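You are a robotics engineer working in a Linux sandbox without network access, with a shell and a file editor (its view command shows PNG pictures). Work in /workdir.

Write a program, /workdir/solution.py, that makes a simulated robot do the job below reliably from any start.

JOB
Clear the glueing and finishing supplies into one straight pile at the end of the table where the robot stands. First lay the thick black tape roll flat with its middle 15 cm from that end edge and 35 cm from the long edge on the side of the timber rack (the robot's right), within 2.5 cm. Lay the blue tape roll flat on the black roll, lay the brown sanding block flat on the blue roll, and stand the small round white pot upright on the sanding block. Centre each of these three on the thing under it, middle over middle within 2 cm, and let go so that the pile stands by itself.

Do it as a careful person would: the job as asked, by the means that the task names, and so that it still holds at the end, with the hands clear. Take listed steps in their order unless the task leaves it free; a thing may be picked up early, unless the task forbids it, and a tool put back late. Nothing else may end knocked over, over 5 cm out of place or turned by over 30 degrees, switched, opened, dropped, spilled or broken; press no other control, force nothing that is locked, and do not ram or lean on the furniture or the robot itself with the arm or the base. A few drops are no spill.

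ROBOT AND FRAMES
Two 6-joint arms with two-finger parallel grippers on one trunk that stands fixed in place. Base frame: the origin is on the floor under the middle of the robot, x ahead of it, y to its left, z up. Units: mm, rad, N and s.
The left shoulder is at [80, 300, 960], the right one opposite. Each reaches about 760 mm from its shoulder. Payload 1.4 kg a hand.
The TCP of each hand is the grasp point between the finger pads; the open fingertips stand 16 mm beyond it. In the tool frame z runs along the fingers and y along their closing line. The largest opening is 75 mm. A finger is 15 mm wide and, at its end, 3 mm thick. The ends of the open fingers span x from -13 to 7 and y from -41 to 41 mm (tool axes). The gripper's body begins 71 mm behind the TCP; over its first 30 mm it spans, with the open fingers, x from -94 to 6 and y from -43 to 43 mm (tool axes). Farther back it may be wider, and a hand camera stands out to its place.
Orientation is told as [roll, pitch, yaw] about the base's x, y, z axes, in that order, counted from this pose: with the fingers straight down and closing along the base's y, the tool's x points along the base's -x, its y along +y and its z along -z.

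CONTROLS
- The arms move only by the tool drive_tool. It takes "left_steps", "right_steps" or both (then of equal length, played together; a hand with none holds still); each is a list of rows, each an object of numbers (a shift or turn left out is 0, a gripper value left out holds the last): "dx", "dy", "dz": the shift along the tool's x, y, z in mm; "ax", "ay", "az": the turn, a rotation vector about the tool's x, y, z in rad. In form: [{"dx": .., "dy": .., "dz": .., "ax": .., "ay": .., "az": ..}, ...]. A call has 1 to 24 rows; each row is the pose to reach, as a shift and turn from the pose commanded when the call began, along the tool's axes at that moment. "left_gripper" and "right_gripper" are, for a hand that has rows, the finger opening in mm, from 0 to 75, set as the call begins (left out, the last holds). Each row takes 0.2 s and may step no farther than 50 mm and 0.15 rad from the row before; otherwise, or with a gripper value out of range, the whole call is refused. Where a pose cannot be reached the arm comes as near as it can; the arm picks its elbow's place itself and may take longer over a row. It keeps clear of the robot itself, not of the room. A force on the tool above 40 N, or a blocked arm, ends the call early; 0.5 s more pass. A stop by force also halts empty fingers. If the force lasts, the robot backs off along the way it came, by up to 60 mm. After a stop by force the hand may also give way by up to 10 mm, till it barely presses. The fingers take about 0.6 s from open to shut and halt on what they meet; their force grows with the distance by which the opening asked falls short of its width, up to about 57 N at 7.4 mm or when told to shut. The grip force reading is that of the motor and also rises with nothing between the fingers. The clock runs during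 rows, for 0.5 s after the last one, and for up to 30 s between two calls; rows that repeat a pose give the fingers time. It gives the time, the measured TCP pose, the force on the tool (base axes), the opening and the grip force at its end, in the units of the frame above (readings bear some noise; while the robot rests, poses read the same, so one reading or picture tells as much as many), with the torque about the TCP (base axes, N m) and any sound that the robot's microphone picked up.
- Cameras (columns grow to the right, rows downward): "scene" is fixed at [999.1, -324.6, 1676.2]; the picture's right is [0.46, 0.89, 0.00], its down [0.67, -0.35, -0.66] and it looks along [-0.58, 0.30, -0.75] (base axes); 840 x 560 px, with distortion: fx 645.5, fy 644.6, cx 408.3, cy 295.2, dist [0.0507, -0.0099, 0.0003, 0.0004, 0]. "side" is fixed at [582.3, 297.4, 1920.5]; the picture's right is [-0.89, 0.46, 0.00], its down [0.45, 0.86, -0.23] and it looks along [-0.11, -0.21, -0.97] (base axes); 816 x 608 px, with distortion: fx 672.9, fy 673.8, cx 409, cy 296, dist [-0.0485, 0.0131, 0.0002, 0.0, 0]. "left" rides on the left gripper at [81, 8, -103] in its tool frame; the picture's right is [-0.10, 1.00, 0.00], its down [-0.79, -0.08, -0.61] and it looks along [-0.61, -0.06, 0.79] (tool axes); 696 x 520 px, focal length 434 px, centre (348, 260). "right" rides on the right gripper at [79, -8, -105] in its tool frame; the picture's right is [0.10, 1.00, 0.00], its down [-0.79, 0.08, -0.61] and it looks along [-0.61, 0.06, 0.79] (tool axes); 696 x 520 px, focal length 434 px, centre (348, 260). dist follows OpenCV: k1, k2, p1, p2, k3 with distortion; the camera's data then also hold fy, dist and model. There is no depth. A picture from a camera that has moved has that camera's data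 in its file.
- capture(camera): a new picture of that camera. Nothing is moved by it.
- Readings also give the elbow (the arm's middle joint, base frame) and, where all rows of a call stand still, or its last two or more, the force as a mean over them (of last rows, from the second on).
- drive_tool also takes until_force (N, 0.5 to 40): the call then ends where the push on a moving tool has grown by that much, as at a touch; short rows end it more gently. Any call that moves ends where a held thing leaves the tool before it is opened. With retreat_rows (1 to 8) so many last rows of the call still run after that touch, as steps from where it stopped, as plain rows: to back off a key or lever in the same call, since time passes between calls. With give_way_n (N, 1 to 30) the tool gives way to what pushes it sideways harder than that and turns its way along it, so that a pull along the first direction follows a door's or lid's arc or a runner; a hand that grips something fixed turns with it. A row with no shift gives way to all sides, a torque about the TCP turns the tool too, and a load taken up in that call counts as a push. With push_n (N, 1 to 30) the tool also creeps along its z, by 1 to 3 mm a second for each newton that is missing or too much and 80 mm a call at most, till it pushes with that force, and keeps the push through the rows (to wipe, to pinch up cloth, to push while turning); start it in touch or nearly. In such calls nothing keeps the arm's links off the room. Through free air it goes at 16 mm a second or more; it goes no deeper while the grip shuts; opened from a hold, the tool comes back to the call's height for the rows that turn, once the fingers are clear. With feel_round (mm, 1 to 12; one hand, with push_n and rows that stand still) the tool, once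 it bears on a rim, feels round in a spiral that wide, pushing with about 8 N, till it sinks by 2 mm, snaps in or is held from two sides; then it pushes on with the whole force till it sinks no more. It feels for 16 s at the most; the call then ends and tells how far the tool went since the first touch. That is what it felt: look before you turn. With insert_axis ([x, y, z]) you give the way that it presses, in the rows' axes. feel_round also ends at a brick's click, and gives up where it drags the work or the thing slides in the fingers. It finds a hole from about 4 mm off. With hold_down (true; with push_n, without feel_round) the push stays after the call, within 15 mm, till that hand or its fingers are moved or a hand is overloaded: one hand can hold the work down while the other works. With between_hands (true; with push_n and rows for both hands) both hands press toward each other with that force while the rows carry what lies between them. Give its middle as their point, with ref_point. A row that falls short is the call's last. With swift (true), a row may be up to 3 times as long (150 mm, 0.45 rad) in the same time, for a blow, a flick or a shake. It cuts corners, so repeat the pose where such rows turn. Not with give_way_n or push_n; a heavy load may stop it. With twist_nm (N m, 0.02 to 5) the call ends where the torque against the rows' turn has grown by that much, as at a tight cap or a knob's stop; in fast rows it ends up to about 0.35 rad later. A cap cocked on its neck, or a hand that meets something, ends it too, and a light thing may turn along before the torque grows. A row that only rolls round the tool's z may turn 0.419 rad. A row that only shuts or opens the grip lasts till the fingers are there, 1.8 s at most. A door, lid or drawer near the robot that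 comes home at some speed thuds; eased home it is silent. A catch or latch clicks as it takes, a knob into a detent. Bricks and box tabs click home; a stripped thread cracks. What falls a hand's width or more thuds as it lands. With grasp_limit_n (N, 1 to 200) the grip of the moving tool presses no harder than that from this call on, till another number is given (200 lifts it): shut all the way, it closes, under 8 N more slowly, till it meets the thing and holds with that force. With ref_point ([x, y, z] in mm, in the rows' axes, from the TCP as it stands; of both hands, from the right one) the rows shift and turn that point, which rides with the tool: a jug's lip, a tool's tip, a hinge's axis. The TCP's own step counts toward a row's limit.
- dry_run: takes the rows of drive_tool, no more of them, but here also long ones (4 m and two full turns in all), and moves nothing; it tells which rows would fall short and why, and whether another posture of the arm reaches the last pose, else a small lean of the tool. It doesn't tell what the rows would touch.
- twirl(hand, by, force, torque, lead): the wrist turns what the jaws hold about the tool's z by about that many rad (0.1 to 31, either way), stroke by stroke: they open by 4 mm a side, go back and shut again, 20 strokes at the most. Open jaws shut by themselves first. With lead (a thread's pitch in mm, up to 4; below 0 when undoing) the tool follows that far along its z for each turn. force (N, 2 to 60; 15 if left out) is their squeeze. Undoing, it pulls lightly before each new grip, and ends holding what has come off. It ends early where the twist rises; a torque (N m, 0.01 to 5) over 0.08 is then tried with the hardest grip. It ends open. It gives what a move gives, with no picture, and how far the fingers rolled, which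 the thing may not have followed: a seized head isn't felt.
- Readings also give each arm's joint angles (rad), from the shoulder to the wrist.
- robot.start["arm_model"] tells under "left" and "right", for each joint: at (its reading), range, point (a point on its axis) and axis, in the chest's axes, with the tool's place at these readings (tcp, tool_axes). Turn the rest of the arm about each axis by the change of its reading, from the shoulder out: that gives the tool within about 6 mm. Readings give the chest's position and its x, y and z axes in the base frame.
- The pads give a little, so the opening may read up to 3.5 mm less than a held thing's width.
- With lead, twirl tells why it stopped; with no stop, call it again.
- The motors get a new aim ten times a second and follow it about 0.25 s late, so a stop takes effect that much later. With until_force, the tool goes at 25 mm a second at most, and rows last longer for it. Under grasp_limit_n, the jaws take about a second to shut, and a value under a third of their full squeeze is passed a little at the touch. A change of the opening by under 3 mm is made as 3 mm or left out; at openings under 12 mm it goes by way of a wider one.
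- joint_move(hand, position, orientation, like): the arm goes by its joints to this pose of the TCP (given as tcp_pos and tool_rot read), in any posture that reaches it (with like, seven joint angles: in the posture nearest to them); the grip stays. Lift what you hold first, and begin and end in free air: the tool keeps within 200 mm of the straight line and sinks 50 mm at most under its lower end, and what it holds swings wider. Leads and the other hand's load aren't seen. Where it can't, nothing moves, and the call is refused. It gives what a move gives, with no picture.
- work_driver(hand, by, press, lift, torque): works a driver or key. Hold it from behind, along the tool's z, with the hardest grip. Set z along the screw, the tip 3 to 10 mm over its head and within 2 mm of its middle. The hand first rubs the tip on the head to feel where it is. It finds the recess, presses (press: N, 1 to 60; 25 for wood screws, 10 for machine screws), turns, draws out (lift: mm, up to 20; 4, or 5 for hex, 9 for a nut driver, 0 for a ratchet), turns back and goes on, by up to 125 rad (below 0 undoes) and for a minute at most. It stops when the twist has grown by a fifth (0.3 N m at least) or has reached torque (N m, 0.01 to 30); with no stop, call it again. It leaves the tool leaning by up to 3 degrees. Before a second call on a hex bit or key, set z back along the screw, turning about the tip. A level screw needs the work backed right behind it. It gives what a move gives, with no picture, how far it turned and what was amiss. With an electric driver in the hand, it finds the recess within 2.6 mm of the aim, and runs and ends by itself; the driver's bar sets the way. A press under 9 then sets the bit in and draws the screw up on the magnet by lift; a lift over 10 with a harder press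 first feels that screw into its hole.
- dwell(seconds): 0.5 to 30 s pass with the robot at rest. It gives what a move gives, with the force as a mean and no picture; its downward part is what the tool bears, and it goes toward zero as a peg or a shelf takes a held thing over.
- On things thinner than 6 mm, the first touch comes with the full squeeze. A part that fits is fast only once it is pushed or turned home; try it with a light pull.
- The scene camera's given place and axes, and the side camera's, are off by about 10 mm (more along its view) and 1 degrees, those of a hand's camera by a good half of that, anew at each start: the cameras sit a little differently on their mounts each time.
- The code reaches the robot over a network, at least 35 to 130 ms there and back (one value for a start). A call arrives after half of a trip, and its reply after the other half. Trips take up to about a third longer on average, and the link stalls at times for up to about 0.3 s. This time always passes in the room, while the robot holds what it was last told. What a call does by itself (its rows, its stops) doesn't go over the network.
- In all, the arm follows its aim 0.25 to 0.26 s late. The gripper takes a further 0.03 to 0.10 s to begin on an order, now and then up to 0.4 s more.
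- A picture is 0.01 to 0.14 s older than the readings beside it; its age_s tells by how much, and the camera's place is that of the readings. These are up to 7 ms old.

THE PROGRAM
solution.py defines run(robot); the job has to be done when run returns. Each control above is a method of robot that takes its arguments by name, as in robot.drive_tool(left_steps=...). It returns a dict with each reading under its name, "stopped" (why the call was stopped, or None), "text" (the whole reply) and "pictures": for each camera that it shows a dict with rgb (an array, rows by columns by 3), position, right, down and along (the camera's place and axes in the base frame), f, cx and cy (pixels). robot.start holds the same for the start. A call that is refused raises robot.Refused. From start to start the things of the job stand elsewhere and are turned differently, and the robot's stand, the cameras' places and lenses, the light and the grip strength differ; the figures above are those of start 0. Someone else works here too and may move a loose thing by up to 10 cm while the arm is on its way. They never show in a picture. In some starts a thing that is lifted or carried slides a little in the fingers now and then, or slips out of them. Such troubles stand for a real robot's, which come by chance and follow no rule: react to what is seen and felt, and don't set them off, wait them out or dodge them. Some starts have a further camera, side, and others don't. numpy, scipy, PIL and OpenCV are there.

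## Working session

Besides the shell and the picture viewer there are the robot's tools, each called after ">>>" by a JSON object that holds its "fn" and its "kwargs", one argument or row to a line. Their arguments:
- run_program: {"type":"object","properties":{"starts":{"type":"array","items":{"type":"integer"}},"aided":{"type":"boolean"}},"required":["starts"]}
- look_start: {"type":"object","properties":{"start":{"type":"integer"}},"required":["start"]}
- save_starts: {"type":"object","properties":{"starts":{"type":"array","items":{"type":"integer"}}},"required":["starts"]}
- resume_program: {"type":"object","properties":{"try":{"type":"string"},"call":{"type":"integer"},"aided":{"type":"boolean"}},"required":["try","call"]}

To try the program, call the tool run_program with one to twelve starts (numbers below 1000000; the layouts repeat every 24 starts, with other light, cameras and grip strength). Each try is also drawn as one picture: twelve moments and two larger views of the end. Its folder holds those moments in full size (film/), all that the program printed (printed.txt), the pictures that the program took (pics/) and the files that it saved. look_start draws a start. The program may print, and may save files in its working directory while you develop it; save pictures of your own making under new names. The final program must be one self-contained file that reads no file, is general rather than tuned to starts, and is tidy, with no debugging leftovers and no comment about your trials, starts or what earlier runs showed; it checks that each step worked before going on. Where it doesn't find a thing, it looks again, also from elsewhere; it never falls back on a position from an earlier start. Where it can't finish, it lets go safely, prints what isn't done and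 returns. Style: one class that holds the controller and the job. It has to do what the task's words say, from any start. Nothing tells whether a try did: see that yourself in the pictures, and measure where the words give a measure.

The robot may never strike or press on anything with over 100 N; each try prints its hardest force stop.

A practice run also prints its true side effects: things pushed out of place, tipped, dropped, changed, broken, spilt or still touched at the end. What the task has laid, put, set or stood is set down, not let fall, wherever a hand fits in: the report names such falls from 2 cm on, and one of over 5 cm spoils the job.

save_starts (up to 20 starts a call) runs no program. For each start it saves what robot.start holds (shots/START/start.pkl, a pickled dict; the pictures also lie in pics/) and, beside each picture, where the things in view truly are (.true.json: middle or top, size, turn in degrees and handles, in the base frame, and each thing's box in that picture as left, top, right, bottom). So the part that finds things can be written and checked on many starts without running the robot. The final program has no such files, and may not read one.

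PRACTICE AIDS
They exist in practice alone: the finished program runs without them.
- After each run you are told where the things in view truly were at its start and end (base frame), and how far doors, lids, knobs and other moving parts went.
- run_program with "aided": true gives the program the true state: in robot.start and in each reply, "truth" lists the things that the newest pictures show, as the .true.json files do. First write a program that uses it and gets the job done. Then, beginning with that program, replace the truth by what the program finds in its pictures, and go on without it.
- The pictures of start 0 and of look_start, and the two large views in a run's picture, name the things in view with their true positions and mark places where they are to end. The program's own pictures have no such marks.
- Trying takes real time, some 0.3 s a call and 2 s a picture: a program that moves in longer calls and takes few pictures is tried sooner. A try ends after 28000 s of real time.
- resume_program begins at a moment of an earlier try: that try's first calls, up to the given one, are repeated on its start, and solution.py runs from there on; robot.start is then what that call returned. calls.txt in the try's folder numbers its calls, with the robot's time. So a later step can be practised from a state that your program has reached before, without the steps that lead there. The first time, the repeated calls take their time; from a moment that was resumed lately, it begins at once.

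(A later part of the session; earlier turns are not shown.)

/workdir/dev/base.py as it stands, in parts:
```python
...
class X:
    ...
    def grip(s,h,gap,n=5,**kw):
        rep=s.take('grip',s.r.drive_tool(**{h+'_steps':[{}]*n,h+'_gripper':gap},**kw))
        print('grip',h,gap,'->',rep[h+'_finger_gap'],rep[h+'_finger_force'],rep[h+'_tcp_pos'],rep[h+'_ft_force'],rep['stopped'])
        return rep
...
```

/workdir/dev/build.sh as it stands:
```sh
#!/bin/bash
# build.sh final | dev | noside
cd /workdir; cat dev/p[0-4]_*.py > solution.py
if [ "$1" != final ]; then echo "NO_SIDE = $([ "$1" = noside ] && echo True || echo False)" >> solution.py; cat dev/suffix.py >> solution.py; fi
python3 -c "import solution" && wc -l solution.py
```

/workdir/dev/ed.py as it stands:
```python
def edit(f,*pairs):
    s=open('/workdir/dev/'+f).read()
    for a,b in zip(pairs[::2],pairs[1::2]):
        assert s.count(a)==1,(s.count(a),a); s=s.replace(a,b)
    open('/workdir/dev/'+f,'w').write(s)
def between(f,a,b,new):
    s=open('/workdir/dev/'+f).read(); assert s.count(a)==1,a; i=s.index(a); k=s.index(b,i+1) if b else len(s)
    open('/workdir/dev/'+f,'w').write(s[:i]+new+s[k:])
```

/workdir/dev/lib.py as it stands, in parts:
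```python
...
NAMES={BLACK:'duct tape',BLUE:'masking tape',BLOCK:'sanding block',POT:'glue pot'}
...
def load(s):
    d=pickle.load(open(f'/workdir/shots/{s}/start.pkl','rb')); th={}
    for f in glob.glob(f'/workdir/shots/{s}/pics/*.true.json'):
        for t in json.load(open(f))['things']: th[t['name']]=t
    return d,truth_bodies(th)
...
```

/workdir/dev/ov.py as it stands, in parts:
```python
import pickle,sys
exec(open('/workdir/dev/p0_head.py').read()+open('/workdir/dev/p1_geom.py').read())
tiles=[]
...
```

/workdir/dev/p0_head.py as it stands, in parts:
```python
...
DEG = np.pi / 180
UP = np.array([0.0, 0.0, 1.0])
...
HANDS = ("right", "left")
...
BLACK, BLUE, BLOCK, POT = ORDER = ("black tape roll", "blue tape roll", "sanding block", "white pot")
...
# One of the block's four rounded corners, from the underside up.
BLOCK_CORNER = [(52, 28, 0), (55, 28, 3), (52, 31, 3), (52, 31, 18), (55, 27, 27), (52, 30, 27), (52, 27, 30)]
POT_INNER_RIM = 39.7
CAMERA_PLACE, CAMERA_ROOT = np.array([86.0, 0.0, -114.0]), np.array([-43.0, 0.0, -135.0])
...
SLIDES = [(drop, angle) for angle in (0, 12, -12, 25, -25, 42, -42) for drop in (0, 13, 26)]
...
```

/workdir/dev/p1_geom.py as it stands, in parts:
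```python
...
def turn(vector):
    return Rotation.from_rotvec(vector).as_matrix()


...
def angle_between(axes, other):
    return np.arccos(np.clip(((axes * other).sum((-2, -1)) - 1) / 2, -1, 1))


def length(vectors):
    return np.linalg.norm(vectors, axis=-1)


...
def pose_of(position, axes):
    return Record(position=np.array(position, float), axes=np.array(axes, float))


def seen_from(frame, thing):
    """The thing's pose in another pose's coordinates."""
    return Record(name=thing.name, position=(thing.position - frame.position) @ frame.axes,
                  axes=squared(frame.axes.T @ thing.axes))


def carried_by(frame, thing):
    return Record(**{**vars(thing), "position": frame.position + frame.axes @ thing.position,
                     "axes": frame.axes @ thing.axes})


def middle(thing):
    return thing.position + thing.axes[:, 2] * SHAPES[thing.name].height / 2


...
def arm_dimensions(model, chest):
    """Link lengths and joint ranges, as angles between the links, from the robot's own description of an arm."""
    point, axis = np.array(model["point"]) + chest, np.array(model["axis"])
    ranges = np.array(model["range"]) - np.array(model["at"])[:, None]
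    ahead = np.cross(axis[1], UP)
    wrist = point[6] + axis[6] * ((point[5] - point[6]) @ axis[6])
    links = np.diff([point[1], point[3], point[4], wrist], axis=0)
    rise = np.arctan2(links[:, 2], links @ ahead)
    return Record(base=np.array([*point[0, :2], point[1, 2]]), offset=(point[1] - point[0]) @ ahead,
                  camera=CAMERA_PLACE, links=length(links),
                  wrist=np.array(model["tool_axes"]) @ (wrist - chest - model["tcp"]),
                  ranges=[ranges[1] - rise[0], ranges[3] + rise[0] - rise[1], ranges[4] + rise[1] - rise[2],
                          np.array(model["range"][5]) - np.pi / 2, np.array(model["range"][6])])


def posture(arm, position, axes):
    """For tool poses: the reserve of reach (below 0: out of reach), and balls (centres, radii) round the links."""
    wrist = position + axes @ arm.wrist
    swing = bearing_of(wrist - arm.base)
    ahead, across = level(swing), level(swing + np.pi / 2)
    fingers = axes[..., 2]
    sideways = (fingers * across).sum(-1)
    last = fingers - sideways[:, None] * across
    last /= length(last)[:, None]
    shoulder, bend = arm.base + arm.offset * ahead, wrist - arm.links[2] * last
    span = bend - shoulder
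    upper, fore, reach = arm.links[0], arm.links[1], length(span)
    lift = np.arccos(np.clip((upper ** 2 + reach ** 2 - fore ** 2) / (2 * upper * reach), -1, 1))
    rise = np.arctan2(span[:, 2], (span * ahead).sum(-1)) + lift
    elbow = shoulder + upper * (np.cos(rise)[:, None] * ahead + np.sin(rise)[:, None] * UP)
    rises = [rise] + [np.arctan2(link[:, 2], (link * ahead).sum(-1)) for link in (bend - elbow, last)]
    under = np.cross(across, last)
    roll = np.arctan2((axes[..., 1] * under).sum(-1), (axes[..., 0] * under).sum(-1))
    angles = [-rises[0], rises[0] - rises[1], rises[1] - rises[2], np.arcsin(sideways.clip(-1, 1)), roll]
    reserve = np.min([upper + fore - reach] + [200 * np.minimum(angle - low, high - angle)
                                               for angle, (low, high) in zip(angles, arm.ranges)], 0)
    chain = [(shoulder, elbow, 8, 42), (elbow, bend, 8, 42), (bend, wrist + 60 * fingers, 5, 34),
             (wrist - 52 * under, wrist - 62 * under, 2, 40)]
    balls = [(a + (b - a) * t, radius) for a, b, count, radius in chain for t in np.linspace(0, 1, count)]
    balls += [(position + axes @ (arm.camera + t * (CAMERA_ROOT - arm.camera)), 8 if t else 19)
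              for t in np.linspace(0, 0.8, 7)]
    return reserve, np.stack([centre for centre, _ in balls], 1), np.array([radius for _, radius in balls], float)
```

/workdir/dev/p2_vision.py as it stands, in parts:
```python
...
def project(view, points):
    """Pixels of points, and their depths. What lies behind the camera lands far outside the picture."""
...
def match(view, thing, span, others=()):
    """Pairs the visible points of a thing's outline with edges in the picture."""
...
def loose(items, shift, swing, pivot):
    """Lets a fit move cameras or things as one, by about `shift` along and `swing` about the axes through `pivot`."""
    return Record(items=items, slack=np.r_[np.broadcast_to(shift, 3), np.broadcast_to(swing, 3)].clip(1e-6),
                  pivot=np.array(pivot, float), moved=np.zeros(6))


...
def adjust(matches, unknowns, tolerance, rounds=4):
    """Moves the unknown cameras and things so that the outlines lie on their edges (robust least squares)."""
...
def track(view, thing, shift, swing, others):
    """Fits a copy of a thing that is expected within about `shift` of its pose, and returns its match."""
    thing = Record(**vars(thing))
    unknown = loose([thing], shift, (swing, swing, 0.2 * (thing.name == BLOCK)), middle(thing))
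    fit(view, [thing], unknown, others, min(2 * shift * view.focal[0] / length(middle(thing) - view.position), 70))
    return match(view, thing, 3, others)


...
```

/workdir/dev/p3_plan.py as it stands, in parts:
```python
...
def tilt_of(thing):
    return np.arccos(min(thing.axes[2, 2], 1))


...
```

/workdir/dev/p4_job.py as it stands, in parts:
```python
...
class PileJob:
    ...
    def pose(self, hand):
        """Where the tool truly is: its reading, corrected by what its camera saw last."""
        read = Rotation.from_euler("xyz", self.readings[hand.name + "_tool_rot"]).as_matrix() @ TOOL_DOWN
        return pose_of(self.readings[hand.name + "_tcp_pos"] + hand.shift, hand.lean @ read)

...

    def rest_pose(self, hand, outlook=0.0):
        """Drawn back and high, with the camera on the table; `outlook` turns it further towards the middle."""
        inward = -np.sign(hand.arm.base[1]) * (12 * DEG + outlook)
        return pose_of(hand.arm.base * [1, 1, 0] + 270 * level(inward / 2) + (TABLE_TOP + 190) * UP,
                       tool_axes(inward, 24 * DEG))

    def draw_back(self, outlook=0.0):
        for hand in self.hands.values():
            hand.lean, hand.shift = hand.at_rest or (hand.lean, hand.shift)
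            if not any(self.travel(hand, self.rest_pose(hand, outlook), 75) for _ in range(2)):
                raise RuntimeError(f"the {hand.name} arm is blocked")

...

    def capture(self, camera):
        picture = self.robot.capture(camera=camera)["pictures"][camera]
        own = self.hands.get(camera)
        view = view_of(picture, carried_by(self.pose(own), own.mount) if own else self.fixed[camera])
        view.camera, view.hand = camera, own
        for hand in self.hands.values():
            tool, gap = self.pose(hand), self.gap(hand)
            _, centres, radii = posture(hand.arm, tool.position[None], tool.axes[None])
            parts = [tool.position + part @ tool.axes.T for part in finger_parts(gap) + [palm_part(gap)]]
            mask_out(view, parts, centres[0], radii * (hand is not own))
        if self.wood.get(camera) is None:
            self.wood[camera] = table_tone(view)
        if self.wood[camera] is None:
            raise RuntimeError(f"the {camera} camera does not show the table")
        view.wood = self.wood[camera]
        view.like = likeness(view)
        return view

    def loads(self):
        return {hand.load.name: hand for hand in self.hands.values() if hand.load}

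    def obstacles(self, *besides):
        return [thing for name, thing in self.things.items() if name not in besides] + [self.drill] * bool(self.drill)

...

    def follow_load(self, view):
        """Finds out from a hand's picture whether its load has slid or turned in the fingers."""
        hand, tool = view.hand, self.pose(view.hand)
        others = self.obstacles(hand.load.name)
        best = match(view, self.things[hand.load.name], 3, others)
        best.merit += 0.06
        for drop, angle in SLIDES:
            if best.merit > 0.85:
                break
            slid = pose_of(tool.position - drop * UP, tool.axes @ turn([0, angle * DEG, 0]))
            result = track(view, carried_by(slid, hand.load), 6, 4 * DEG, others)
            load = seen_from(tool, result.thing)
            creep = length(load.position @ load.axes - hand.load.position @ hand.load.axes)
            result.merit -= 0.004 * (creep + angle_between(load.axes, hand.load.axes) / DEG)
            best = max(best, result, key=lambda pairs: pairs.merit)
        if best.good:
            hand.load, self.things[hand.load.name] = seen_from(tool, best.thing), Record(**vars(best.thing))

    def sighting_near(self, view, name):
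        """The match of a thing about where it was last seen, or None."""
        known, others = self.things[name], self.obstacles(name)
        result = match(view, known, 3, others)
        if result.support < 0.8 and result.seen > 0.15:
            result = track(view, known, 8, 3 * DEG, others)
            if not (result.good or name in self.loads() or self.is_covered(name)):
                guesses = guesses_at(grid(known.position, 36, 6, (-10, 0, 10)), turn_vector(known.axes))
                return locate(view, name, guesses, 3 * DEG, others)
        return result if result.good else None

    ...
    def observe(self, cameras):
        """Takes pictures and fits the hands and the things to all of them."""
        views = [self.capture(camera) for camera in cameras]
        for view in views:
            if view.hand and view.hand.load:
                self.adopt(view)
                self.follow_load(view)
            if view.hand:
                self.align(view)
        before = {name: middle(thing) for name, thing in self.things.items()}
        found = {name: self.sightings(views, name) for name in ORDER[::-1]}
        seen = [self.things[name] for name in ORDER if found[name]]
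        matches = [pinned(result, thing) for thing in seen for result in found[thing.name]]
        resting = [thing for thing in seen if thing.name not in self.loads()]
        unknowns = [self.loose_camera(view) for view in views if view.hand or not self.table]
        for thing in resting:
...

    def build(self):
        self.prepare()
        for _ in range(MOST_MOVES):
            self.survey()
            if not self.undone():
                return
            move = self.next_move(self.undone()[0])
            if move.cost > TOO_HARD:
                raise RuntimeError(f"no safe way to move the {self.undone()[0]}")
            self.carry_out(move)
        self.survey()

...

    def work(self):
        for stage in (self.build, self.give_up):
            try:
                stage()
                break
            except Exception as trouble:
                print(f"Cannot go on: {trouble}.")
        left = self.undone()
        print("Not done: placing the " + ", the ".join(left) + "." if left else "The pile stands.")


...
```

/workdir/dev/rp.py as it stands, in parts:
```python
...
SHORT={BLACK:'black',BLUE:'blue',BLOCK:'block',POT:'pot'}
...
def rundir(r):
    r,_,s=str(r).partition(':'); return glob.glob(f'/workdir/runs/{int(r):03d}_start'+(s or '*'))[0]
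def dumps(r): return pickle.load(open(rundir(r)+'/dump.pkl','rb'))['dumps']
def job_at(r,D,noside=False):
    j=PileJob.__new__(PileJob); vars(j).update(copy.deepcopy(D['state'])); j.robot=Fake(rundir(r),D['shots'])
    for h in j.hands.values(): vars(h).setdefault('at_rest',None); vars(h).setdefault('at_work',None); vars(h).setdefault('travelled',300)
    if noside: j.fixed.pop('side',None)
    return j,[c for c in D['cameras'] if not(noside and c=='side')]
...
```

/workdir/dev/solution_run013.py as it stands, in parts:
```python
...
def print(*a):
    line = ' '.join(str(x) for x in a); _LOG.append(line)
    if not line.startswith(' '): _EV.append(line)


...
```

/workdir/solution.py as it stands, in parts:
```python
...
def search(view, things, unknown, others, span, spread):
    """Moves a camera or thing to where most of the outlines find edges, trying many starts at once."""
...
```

View /tmp/a.png

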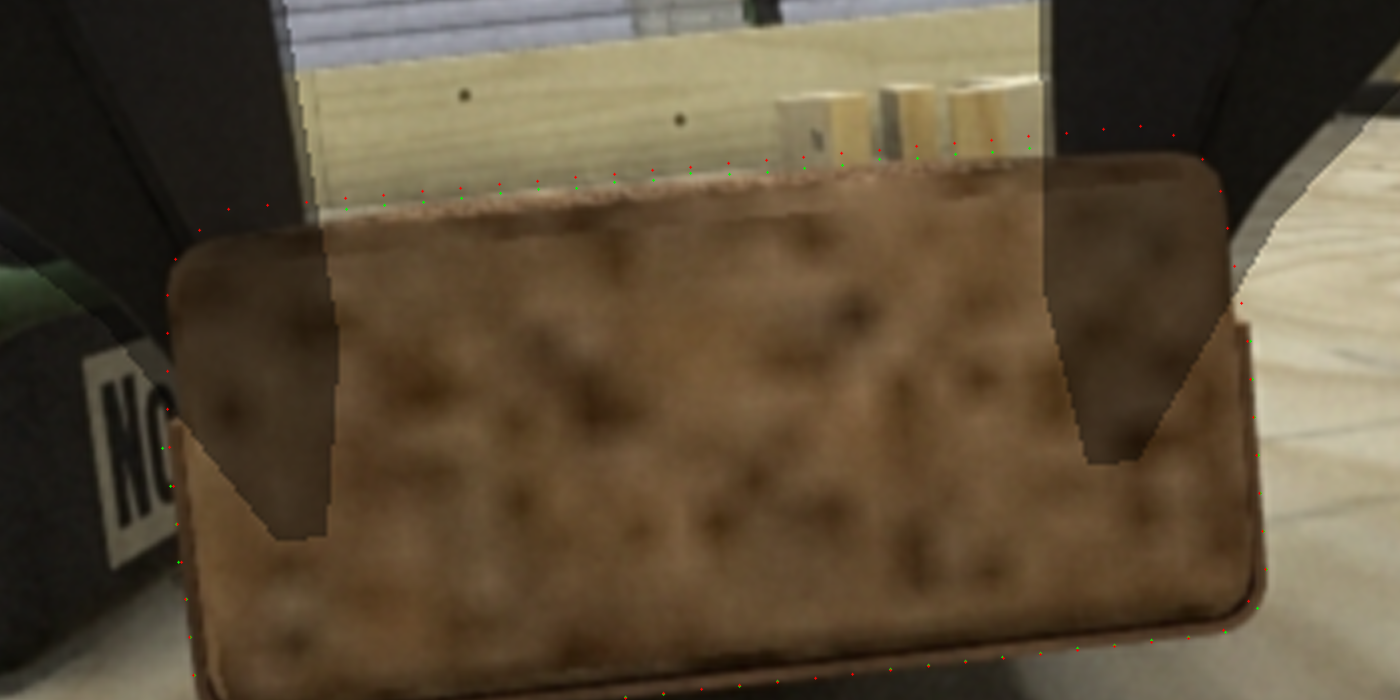

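```bash
cd /workdir/dev && cat > t34.py <<'E'
import os
os.environ['OMP_NUM_THREADS']='1'
from rp import *
import lib, itertools
from multiprocessing import Pool
cv2.setNumThreads(1)
def corner(top,bx,by,tx,ty): return [(bx,28,0),(55,28,3),(bx,by,1.2),(bx,31,3.5),(bx,31,18),(55,27,top-3.5),(tx,30,top-3.5),(tx,ty,top)]
P=[(30,52,28,52,27),(29,52,30,52,27),(28.3,52,30,52,27),(29,54,30,52,27),(29,50,30,52,27),(29,52,30,50,26),(28.3,50,30,50,26),(29.5,52,30,50,26)]
def one(r):
    out=[]
    for k,D in enumerate(dumps(r)):
        c=D['cameras'][0]
        if c not in HANDS or BLOCK not in D['state']['things'] or D['state']['hands'][c].load: continue
        j,cams=job_at(r,D)
        if length(j.pose(j.hands[c]).position-middle(j.things[BLOCK]))>90: continue
        v=j.observe(cams)[0]; row=[]
        for p in P:
            lib.BLOCK_CORNER[:]=corner(*p); th=Record(**vars(j.things[BLOCK])); u=loose([th],3,(0.3*DEG,0.3*DEG,0.05),middle(th)); o=j.obstacles(BLOCK)
            for span in (8,5,3,3): adjust([match(v,th,span,o)],[u],0.7*span,3)
            m=match(v,th,3,o); px=project(v,th.position+m.points@th.axes.T)[0]; e=((m.edges-px)*m.normals).sum(1)
            row.append((m.support,np.sqrt(np.mean(e**2)),length(th.position-j.things[BLOCK].position)))
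        lib.BLOCK_CORNER[:]=corner(*P[0]); out.append(row)
    return out
if __name__=='__main__':
    R=np.array(sum(Pool().map(one,['020:%d'%s for s in (70,71,72,73,74,75,76,77,78,80,81,82)]),[])); print(len(R))
    for p,m in zip(P,R.mean(0)): print(p,'support %.3f rms %.2f moved %.1f'%tuple(m))
E
python3 t34.py
```

```text
47
(30, 52, 28, 52, 27) support 0.879 rms 1.19 moved 0.5
(29, 52, 30, 52, 27) support 0.868 rms 1.25 moved 1.2
(28.3, 52, 30, 52, 27) support 0.801 rms 1.45 moved 1.9
(29, 54, 30, 52, 27) support 0.826 rms 1.35 moved 1.2
(29, 50, 30, 52, 27) support 0.849 rms 1.34 moved 1.9
(29, 52, 30, 50, 26) support 0.880 rms 1.23 moved 1.6
(28.3, 50, 30, 50, 26) support 0.831 rms 1.41 moved 2.5
(29.5, 52, 30, 50, 26) support 0.903 rms 1.13 moved 1.1
```

```bash
cd /workdir/dev && sed -i 's/^P=.*/P=[(30,52,28,52,27),(30,52,30,52,27),(30,52,30,50,26),(29.5,52,30,50,26),(29.5,52,30,51,26),(30,52,30,49,25),(29.5,51,30,50,26),(30,51,30,50,26),(30,53,30,50,26)]/' t34.py && python3 t34.py
```

```text
47
(30, 52, 28, 52, 27) support 0.879 rms 1.19 moved 0.5
(30, 52, 30, 52, 27) support 0.892 rms 1.15 moved 0.5
(30, 52, 30, 50, 26) support 0.910 rms 1.09 moved 0.7
(29.5, 52, 30, 50, 26) support 0.903 rms 1.13 moved 1.1
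(29.5, 52, 30, 51, 26) support 0.899 rms 1.18 moved 1.0
(30, 52, 30, 49, 25) support 0.889 rms 1.13 moved 0.8
(29.5, 51, 30, 50, 26) support 0.903 rms 1.15 moved 1.5
(30, 51, 30, 50, 26) support 0.906 rms 1.10 moved 1.1
(30, 53, 30, 50, 26) support 0.891 rms 1.14 moved 0.8
```

```bash
cd /workdir/dev && python3 - <<'E'
from ed import *
edit('p0_head.py','BLOCK_CORNER = [(52, 28, 0), (55, 28, 3), (52, 31, 3), (52, 31, 18), (55, 27, 27), (52, 30, 27), (52, 27, 30)]',
'''BLOCK_CORNER = [(52, 28, 0), (52, 30, 1.2), (55, 28, 3), (52, 31, 3.5), (52, 31, 18),
                (55, 27, 26.5), (50, 30, 26.5), (50, 26, 30)]''')
E
cat > t35.py <<'E'
# in-hand tracking replay: carries only the load's pose forward
import os
os.environ['OMP_NUM_THREADS']='1'
from rp import *
from multiprocessing import Pool
cv2.setNumThreads(1)
def one(r):
    out=[]; load=None; DD=dumps(r); log=pickle.load(open(rundir(r)+'/dump.pkl','rb'))['log']; prev=0
    for k,D in enumerate(DD):
        c=D['cameras'][0]; first=D['shots'][0][0]
        if any(prev<n<first and any(x.endswith('gripper') for x in a) for n,a,_ in log): load=None
        prev=first
        if c not in HANDS or not D['state']['hands'][c].load: load=None; continue
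        j,cams=job_at(r,D); h=j.hands[c]; n=h.load.name
        if load: h.load=load
        t=time.process_time(); j.observe(cams); t=time.process_time()-t; load=h.load; tr=D['truth'].get(NAMES[n])
        if tr and n in j.things:
            rest=[middle(x)-D['truth'][NAMES[m]]['centre'] for m,x in j.things.items() if m!=n and NAMES[m] in D['truth']]
            e=middle(j.things[n])-tr['centre']-np.median(rest,0)*[1,1,0]
            out.append((SHORT[n],r,k,abs(tilt_of(j.things[n])/DEG-min(tr['tilt'],180-tr['tilt'])),length(e),t))
    return out
if __name__=='__main__':
    rs=[]
    for a in sys.argv[2:]: rs+=[a] if ':' in a else [a+':'+p.split('start')[1] for p in sorted(glob.glob(f'/workdir/runs/{int(a):03d}_*'))]
    R=sum(Pool().map(one,rs,1),[]); pickle.dump(R,open('/tmp/t35_%s.pkl'%sys.argv[1],'wb'))
    for n in SHORT.values():
        r=[x for x in R if x[0]==n]; A=np.array([x[3:] for x in r])
        print(n,len(r),'tilt err mean %.2f >5: %d; pos err mean %.2f >6: %d; cpu %.2f'%(A[:,0].mean(),(A[:,0]>5).sum(),A[:,1].mean(),(A[:,1]>6).sum(),A[:,2].mean()),' '.join('%s/%d:%.0f,%.0f'%x[1:5] for x in sorted(r,key=lambda x:-x[3]-x[4])[:6]))
E
time python3 t35.py model 020 015
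```

```text
black 130 tilt err mean 0.96 >5: 0; pos err mean 2.92 >6: 8; cpu 0.49 015:59/6:0,68 015:64/11:1,8 015:64/12:1,8 015:13/6:1,8 015:64/9:0,7 015:60/9:3,4
blue 130 tilt err mean 0.75 >5: 0; pos err mean 1.39 >6: 1; cpu 0.43 015:66/16:1,7 015:13/17:1,5 015:13/21:2,4 015:64/17:0,4 015:68/14:0,4 015:61/15:0,4
block 152 tilt err mean 1.43 >5: 9; pos err mean 2.07 >6: 10; cpu 0.43 020:81/31:11,13 020:81/36:11,13 020:81/30:10,12 020:81/35:9,13 020:81/29:8,13 020:81/33:9,12
pot 137 tilt err mean 0.63 >5: 0; pos err mean 1.46 >6: 0; cpu 0.44 015:13/36:1,4 015:65/49:1,4 015:65/48:1,4 015:68/32:1,4 015:65/46:1,3 020:71/43:1,3
real	2m7.470s
user	3m59.251s
sys	0m8.839s
```

```bash
cd /workdir/dev && python3 - <<'E'
from ed import *
between('p4_job.py','    def follow_load(','    def sighting_near(','''    def follow_load(self, view, fixed_views):
        """Finds out from the pictures whether a hand's load has slid or turned in the fingers."""
        hand, tool = view.hand, self.pose(view.hand)
        others = self.obstacles(hand.load.name)

        def rated(result):
            load = seen_from(tool, result.thing)
            creep = length(load.position @ load.axes - hand.load.position @ hand.load.axes)
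            result.merit -= 0.004 * (creep + angle_between(load.axes, hand.load.axes) / DEG)
            for witness in (track(other, result.thing, 6, 0, others) for other in fixed_views):
                result.merit -= 0.6 * witness.seen * (1 - witness.support)
            return result

        best = rated(match(view, self.things[hand.load.name], 3, others))
        best.merit += 0.06
        for drop, angle in SLIDES:
            if best.merit > 0.85:
                break
            slid = pose_of(tool.position - drop * UP, tool.axes @ turn([0, angle * DEG, 0]))
            result = track(view, carried_by(slid, hand.load), 6, 4 * DEG, others)
            if result.merit > best.merit:
                best = max(best, rated(result), key=lambda pairs: pairs.merit)
        if best.good:
            hand.load, self.things[hand.load.name] = seen_from(tool, best.thing), Record(**vars(best.thing))

''')
edit('p4_job.py','self.follow_load(view)\n','self.follow_load(view, [other for other in views if not other.hand])\n')
E
time python3 t35.py wit 020 015
```

```text
black 130 tilt err mean 0.89 >5: 0; pos err mean 2.90 >6: 8; cpu 0.71 015:59/6:0,68 015:64/11:1,8 015:64/12:1,8 015:13/6:1,8 015:64/9:0,7 015:60/9:3,4
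blue 130 tilt err mean 0.75 >5: 0; pos err mean 1.39 >6: 1; cpu 0.49 015:66/16:1,7 015:13/17:1,5 015:13/21:2,4 015:64/17:0,4 015:68/14:0,4 015:61/15:0,4
block 152 tilt err mean 0.90 >5: 0; pos err mean 1.31 >6: 0; cpu 0.50 015:13/27:0,5 015:60/33:3,2 015:64/27:1,4 015:60/30:3,2 015:63/25:2,2 015:61/28:1,3
pot 137 tilt err mean 0.63 >5: 0; pos err mean 1.46 >6: 0; cpu 0.49 015:13/36:1,4 015:65/49:1,4 015:65/48:1,4 015:68/32:1,4 015:65/46:1,3 020:71/43:1,3
real	2m36.312s
user	4m51.610s
sys	0m9.871s
```

```bash
cd /workdir/dev && python3 t35.py wit13 013; cp p[0-4]_*.py /tmp/cur/ && cp old/c7/p[0-4]_*.py . && python3 t35.py old13 013; cp /tmp/cur/p[0-4]_*.py . ; grep -c "fixed_views" p4_job.py
```

```text
black 71 tilt err mean 1.12 >5: 1; pos err mean 3.46 >6: 12; cpu 0.56 013:54/8:1,10 013:54/7:0,9 013:53/8:5,5 013:57/12:2,7 013:57/13:2,7 013:54/9:0,9
blue 75 tilt err mean 0.79 >5: 0; pos err mean 1.66 >6: 2; cpu 0.41 013:60/6:1,7 013:60/7:1,6 013:60/8:2,4 013:56/29:0,5 013:57/18:1,3 013:54/17:2,3
block 73 tilt err mean 0.69 >5: 0; pos err mean 1.83 >6: 0; cpu 0.38 013:60/31:2,4 013:60/61:1,5 013:56/42:1,4 013:60/32:1,3 013:49/26:1,3 013:56/16:1,3
pot 62 tilt err mean 0.56 >5: 0; pos err mean 1.46 >6: 0; cpu 0.41 013:57/36:1,4 013:54/36:0,5 013:56/49:0,4 013:54/37:1,4 013:49/33:0,3 013:57/37:1,2
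black 71 tilt err mean 1.12 >5: 1; pos err mean 3.48 >6: 12; cpu 0.47 013:54/8:1,10 013:54/7:0,9 013:53/8:5,5 013:57/12:2,7 013:54/9:0,9 013:57/13:2,7
blue 75 tilt err mean 0.80 >5: 0; pos err mean 1.62 >6: 2; cpu 0.35 013:60/6:1,7 013:60/7:1,6 013:60/8:2,4 013:56/29:0,5 013:57/18:1,3 013:60/9:1,4
block 73 tilt err mean 0.60 >5: 0; pos err mean 1.87 >6: 0; cpu 0.35 013:60/31:2,5 013:60/32:1,4 013:60/30:0,4 013:60/61:0,4 013:49/26:1,4 013:49/27:0,4
pot 62 tilt err mean 0.56 >5: 0; pos err mean 1.72 >6: 0; cpu 0.36 013:57/36:1,5 013:54/36:0,5 013:54/37:1,4 013:56/49:0,4 013:51/41:2,2 013:49/33:0,3
2
```

```bash
cd /workdir/dev && ./build.sh final && cd .. && python3 - <<'E'
import ast,re,collections
src=open('solution.py').read(); tree=ast.parse(src)
words=collections.Counter(re.findall(r'[A-Za-z_]\w*',src))
names=[]
for n in ast.walk(tree):
    if isinstance(n,(ast.FunctionDef,ast.ClassDef)): names.append(n.name)
for n in tree.body:
    if isinstance(n,ast.Assign): names+=[x.id for t in n.targets for x in ast.walk(t) if isinstance(x,ast.Name)]
    if isinstance(n,(ast.Import,ast.ImportFrom)): names+=[a.asname or a.name for a in n.names]
print('used once:',[n for n in names if words[n]<2])
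for f in ast.walk(tree):
    if isinstance(f,ast.FunctionDef):
        st={x.id for x in ast.walk(f) if isinstance(x,ast.Name) and isinstance(x.ctx,ast.Store)}|{a.arg for a in f.args.args}
        ld={x.id for x in ast.walk(f) if isinstance(x,ast.Name) and isinstance(x.ctx,ast.Load)}
        if st-ld-{'_'}: print('unused in',f.name,st-ld-{'_'})
kw={k.arg for c in ast.walk(tree) if isinstance(c,ast.Call) and getattr(c.func,'id','')=='Record' for k in c.keywords if k.arg}
at={x.attr for x in ast.walk(tree) if isinstance(x,ast.Attribute) and isinstance(x.ctx,ast.Load)}
print('record fields unread',kw-at)
print('long',[i+1 for i,l in enumerate(src.split('\n')) if len(l)>120])
print([l.strip() for l in src.split('\n') if re.search(r'print\(|open\(|truth|import ',l)])
E
sed -n 1,66p solution.py
```

```text
1466 solution.py
used once: ['run', '__init__']
unused in rest_pose {'self'}
record fields unread set()
long []
['from itertools import permutations', 'from types import SimpleNamespace as Record', 'import cv2', 'import numpy as np', 'from scipy.ndimage import maximum_filter1d, uniform_filter1d', 'from scipy.sparse import coo_matrix', 'from scipy.sparse.csgraph import dijkstra', 'from scipy.spatial.transform import Rotation', 'print(f"The {hand.load.name} slipped out of the fingers.")', 'print(f"Cannot go on: {trouble}.")', 'print("Not done: placing the " + ", the ".join(left) + "." if left else "The pile stands.")']
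"""Piles up a black tape roll, a blue tape roll, a sanding block and a pot at the near end of the table.

Lengths are in mm and angles in rad, in the robot's base frame. Every thing has a shape model that is fitted to
the edges in the pictures. All cameras together give the layout; the hand's own camera guides each grip and each
setting down, since the arms' readings are not exact.
"""
from itertools import permutations
from types import SimpleNamespace as Record

import cv2
import numpy as np
from scipy.ndimage import maximum_filter1d, uniform_filter1d
from scipy.sparse import coo_matrix
from scipy.sparse.csgraph import dijkstra
from scipy.spatial.transform import Rotation

DEG = np.pi / 180
UP = np.array([0.0, 0.0, 1.0])
TOOL_DOWN = np.diag([-1.0, 1.0, -1.0])
HANDS = ("right", "left")
TABLE_TOP = 900.0
FROM_END_EDGE, FROM_LONG_EDGE = 150.0, 350.0

BLACK, BLUE, BLOCK, POT = ORDER = ("black tape roll", "blue tape roll", "sanding block", "white pot")
DRILL, TABLE = "drill", "table"

# profile: (radius, height) along the outside of a round thing; wall: radius at which it is pinched; flare: that
# wall's outward lean; depth: how far the fingertips go below the top; opening: finger gap on the way in; play: how
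# far the open fingers may be off to one side; held: finger gaps that show a good grip.
SHAPES = {
    BLACK: Record(height=48.0, radius=57.5, profile=[(57.5, 0), (57.5, 48)], core=39.7, wall=46.0, flare=0.0,
                  depth=27.0, opening=56.0, play=6.0, held=(13.0, 36.0)),
    BLUE: Record(height=25.0, radius=56.0, profile=[(56.0, 0), (56.0, 25)], core=39.7, wall=46.0, flare=0.0,
                 depth=19.0, opening=52.0, play=6.0, held=(12.0, 33.0)),
    BLOCK: Record(height=30.0, radius=63.0, half=np.array([55.0, 31.0]), core=None, flare=0.0,
                  depth=23.0, opening=75.0, play=3.0, held=(54.0, 68.0)),
    POT: Record(height=45.0, radius=42.0, profile=[(35.3, 0), (36.0, 3), (41.8, 44.7)], core=None, wall=38.0,
                flare=6 * DEG, depth=21.0, opening=38.0, play=4.0, held=(1.2, 18.0)),
}
HOOK = Record(depth=9.0, opening=0.0, play=8.0)         # the same for shut fingers that draw a thing nearer
# The drill as boxes (middle, half sizes), with x towards its chuck: battery, handle, head, chuck.
DRILL_BOXES = np.array([[(0, 0, 30), (56, 37, 30)], [(-18, 0, 115), (38, 19, 55)],
                        [(-12, 0, 198), (72, 31, 33)], [(110, 0, 198), (50, 22, 22)]], float)
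# One of the block's four rounded corners, from the underside up.
BLOCK_CORNER = [(52, 28, 0), (52, 30, 1.2), (55, 28, 3), (52, 31, 3.5), (52, 31, 18),
                (55, 27, 26.5), (50, 30, 26.5), (50, 26, 30)]
POT_INNER_RIM = 39.7
CAMERA_PLACE, CAMERA_ROOT = np.array([86.0, 0.0, -114.0]), np.array([-43.0, 0.0, -135.0])

PITCHES = np.arange(24, 59, 2.5) * DEG
HEADINGS = np.arange(-120, 121, 8) * DEG
SLANT = 0.55            # a hand comes in and leaves along a line that leans back by this much per mm of height
HOVER = 20.0            # room under the fingertips, or under a load, before going down
SLACK = 12.0            # what the joints' friction swallows of a lift that follows a descent
HANDS_APART = 135.0     # the least distance between the two hands' middle lines
LEANING = 12 * DEG      # a thing that seems tilted by less is first taken to lie flat
IN_PLACE = 12.0         # a thing this near its place is left there
EASY, TOO_HARD = 2.0, 14.0      # costs of a move, as given by `strain`
# How a load may have moved in the fingers: (mm down, degrees about the closing line).
SLIDES = [(drop, angle) for angle in (0, 12, -12, 25, -25, 42, -42) for drop in (0, 13, 26)]
MOST_MOVES = 24
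FAINTEST_EDGE = 0.012
INERTIA = 4.0           # how strongly a fit holds on to what was known, since neighbouring edge points err alike


# ---------------------------------------------------------------- geometry
```

```bash
cd /workdir/dev && python3 - <<'E'
from ed import *
between('p0_head.py','# profile: (radius','SHAPES = {','''# profile: (radius, height) along the outside of a round thing; core: radius of a roll's hole; wall: radius at which
# it is pinched; flare: that wall's outward lean; depth: how far the fingertips go below the top; opening: finger gap
# on the way in; play: how far the open fingers may be off to one side; held: finger gaps that show a good grip.
''')
edit('p0_head.py','CAMERA_PLACE, CAMERA_ROOT =','# The two ends of the stalk that carries a hand\'s camera, in the tool\'s frame.\nCAMERA_PLACE, CAMERA_ROOT =',
'PITCHES = np','# The directions of the fingers that are tried for a grip, as in `tool_axes`.\nPITCHES = np',
'MOST_MOVES = 24\nFAINTEST_EDGE = 0.012\n','MOST_MOVES = 24         # moves tried before the job is given up\nFAINTEST_EDGE = 0.012   # the least contrast that counts as an edge\n')
edit('p1_geom.py','camera=CAMERA_PLACE, links=length(links),\n                  wrist=','links=length(links), wrist=',
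'(arm.camera + t * (CAMERA_ROOT - arm.camera))','(CAMERA_PLACE + t * (CAMERA_ROOT - CAMERA_PLACE))')
edit('p4_job.py','    def rest_pose(self, hand, outlook=0.0):','    @staticmethod\n    def rest_pose(hand, outlook=0.0):',
'''    def draw_back(self, outlook=0.0):
''','''    def draw_back(self, outlook=0.0):
        """Takes both hands to their rest poses, clear of everything on the table."""
''','''    def capture(self, camera):
''','''    def capture(self, camera):
        """A new picture as a view, with the robot masked out and the things' colours marked."""
''','''    def build(self):
''','''    def build(self):
        """Surveys and moves by turns until a survey shows the finished pile."""
''','''    def work(self):
''','''    def work(self):
        """Does the job, or else ends safely, and prints the outcome."""
''','''    def loads(self):
''','''    def loads(self):
        """The hands that hold something, by the name of what they hold."""
''')
E
grep -n "\.camera" p*.py; ./build.sh final; awk 'length>120' ../solution.py; md5sum ../solution.py
```

```text
p4_job.py:117:        view.camera, view.hand = camera, own
p4_job.py:298:            self.fixed[view.camera] = pose_of(view.position, view.axes)
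1473 solution.py
657bfa15db71750fa4c0962d9b15776a  ../solution.py
```

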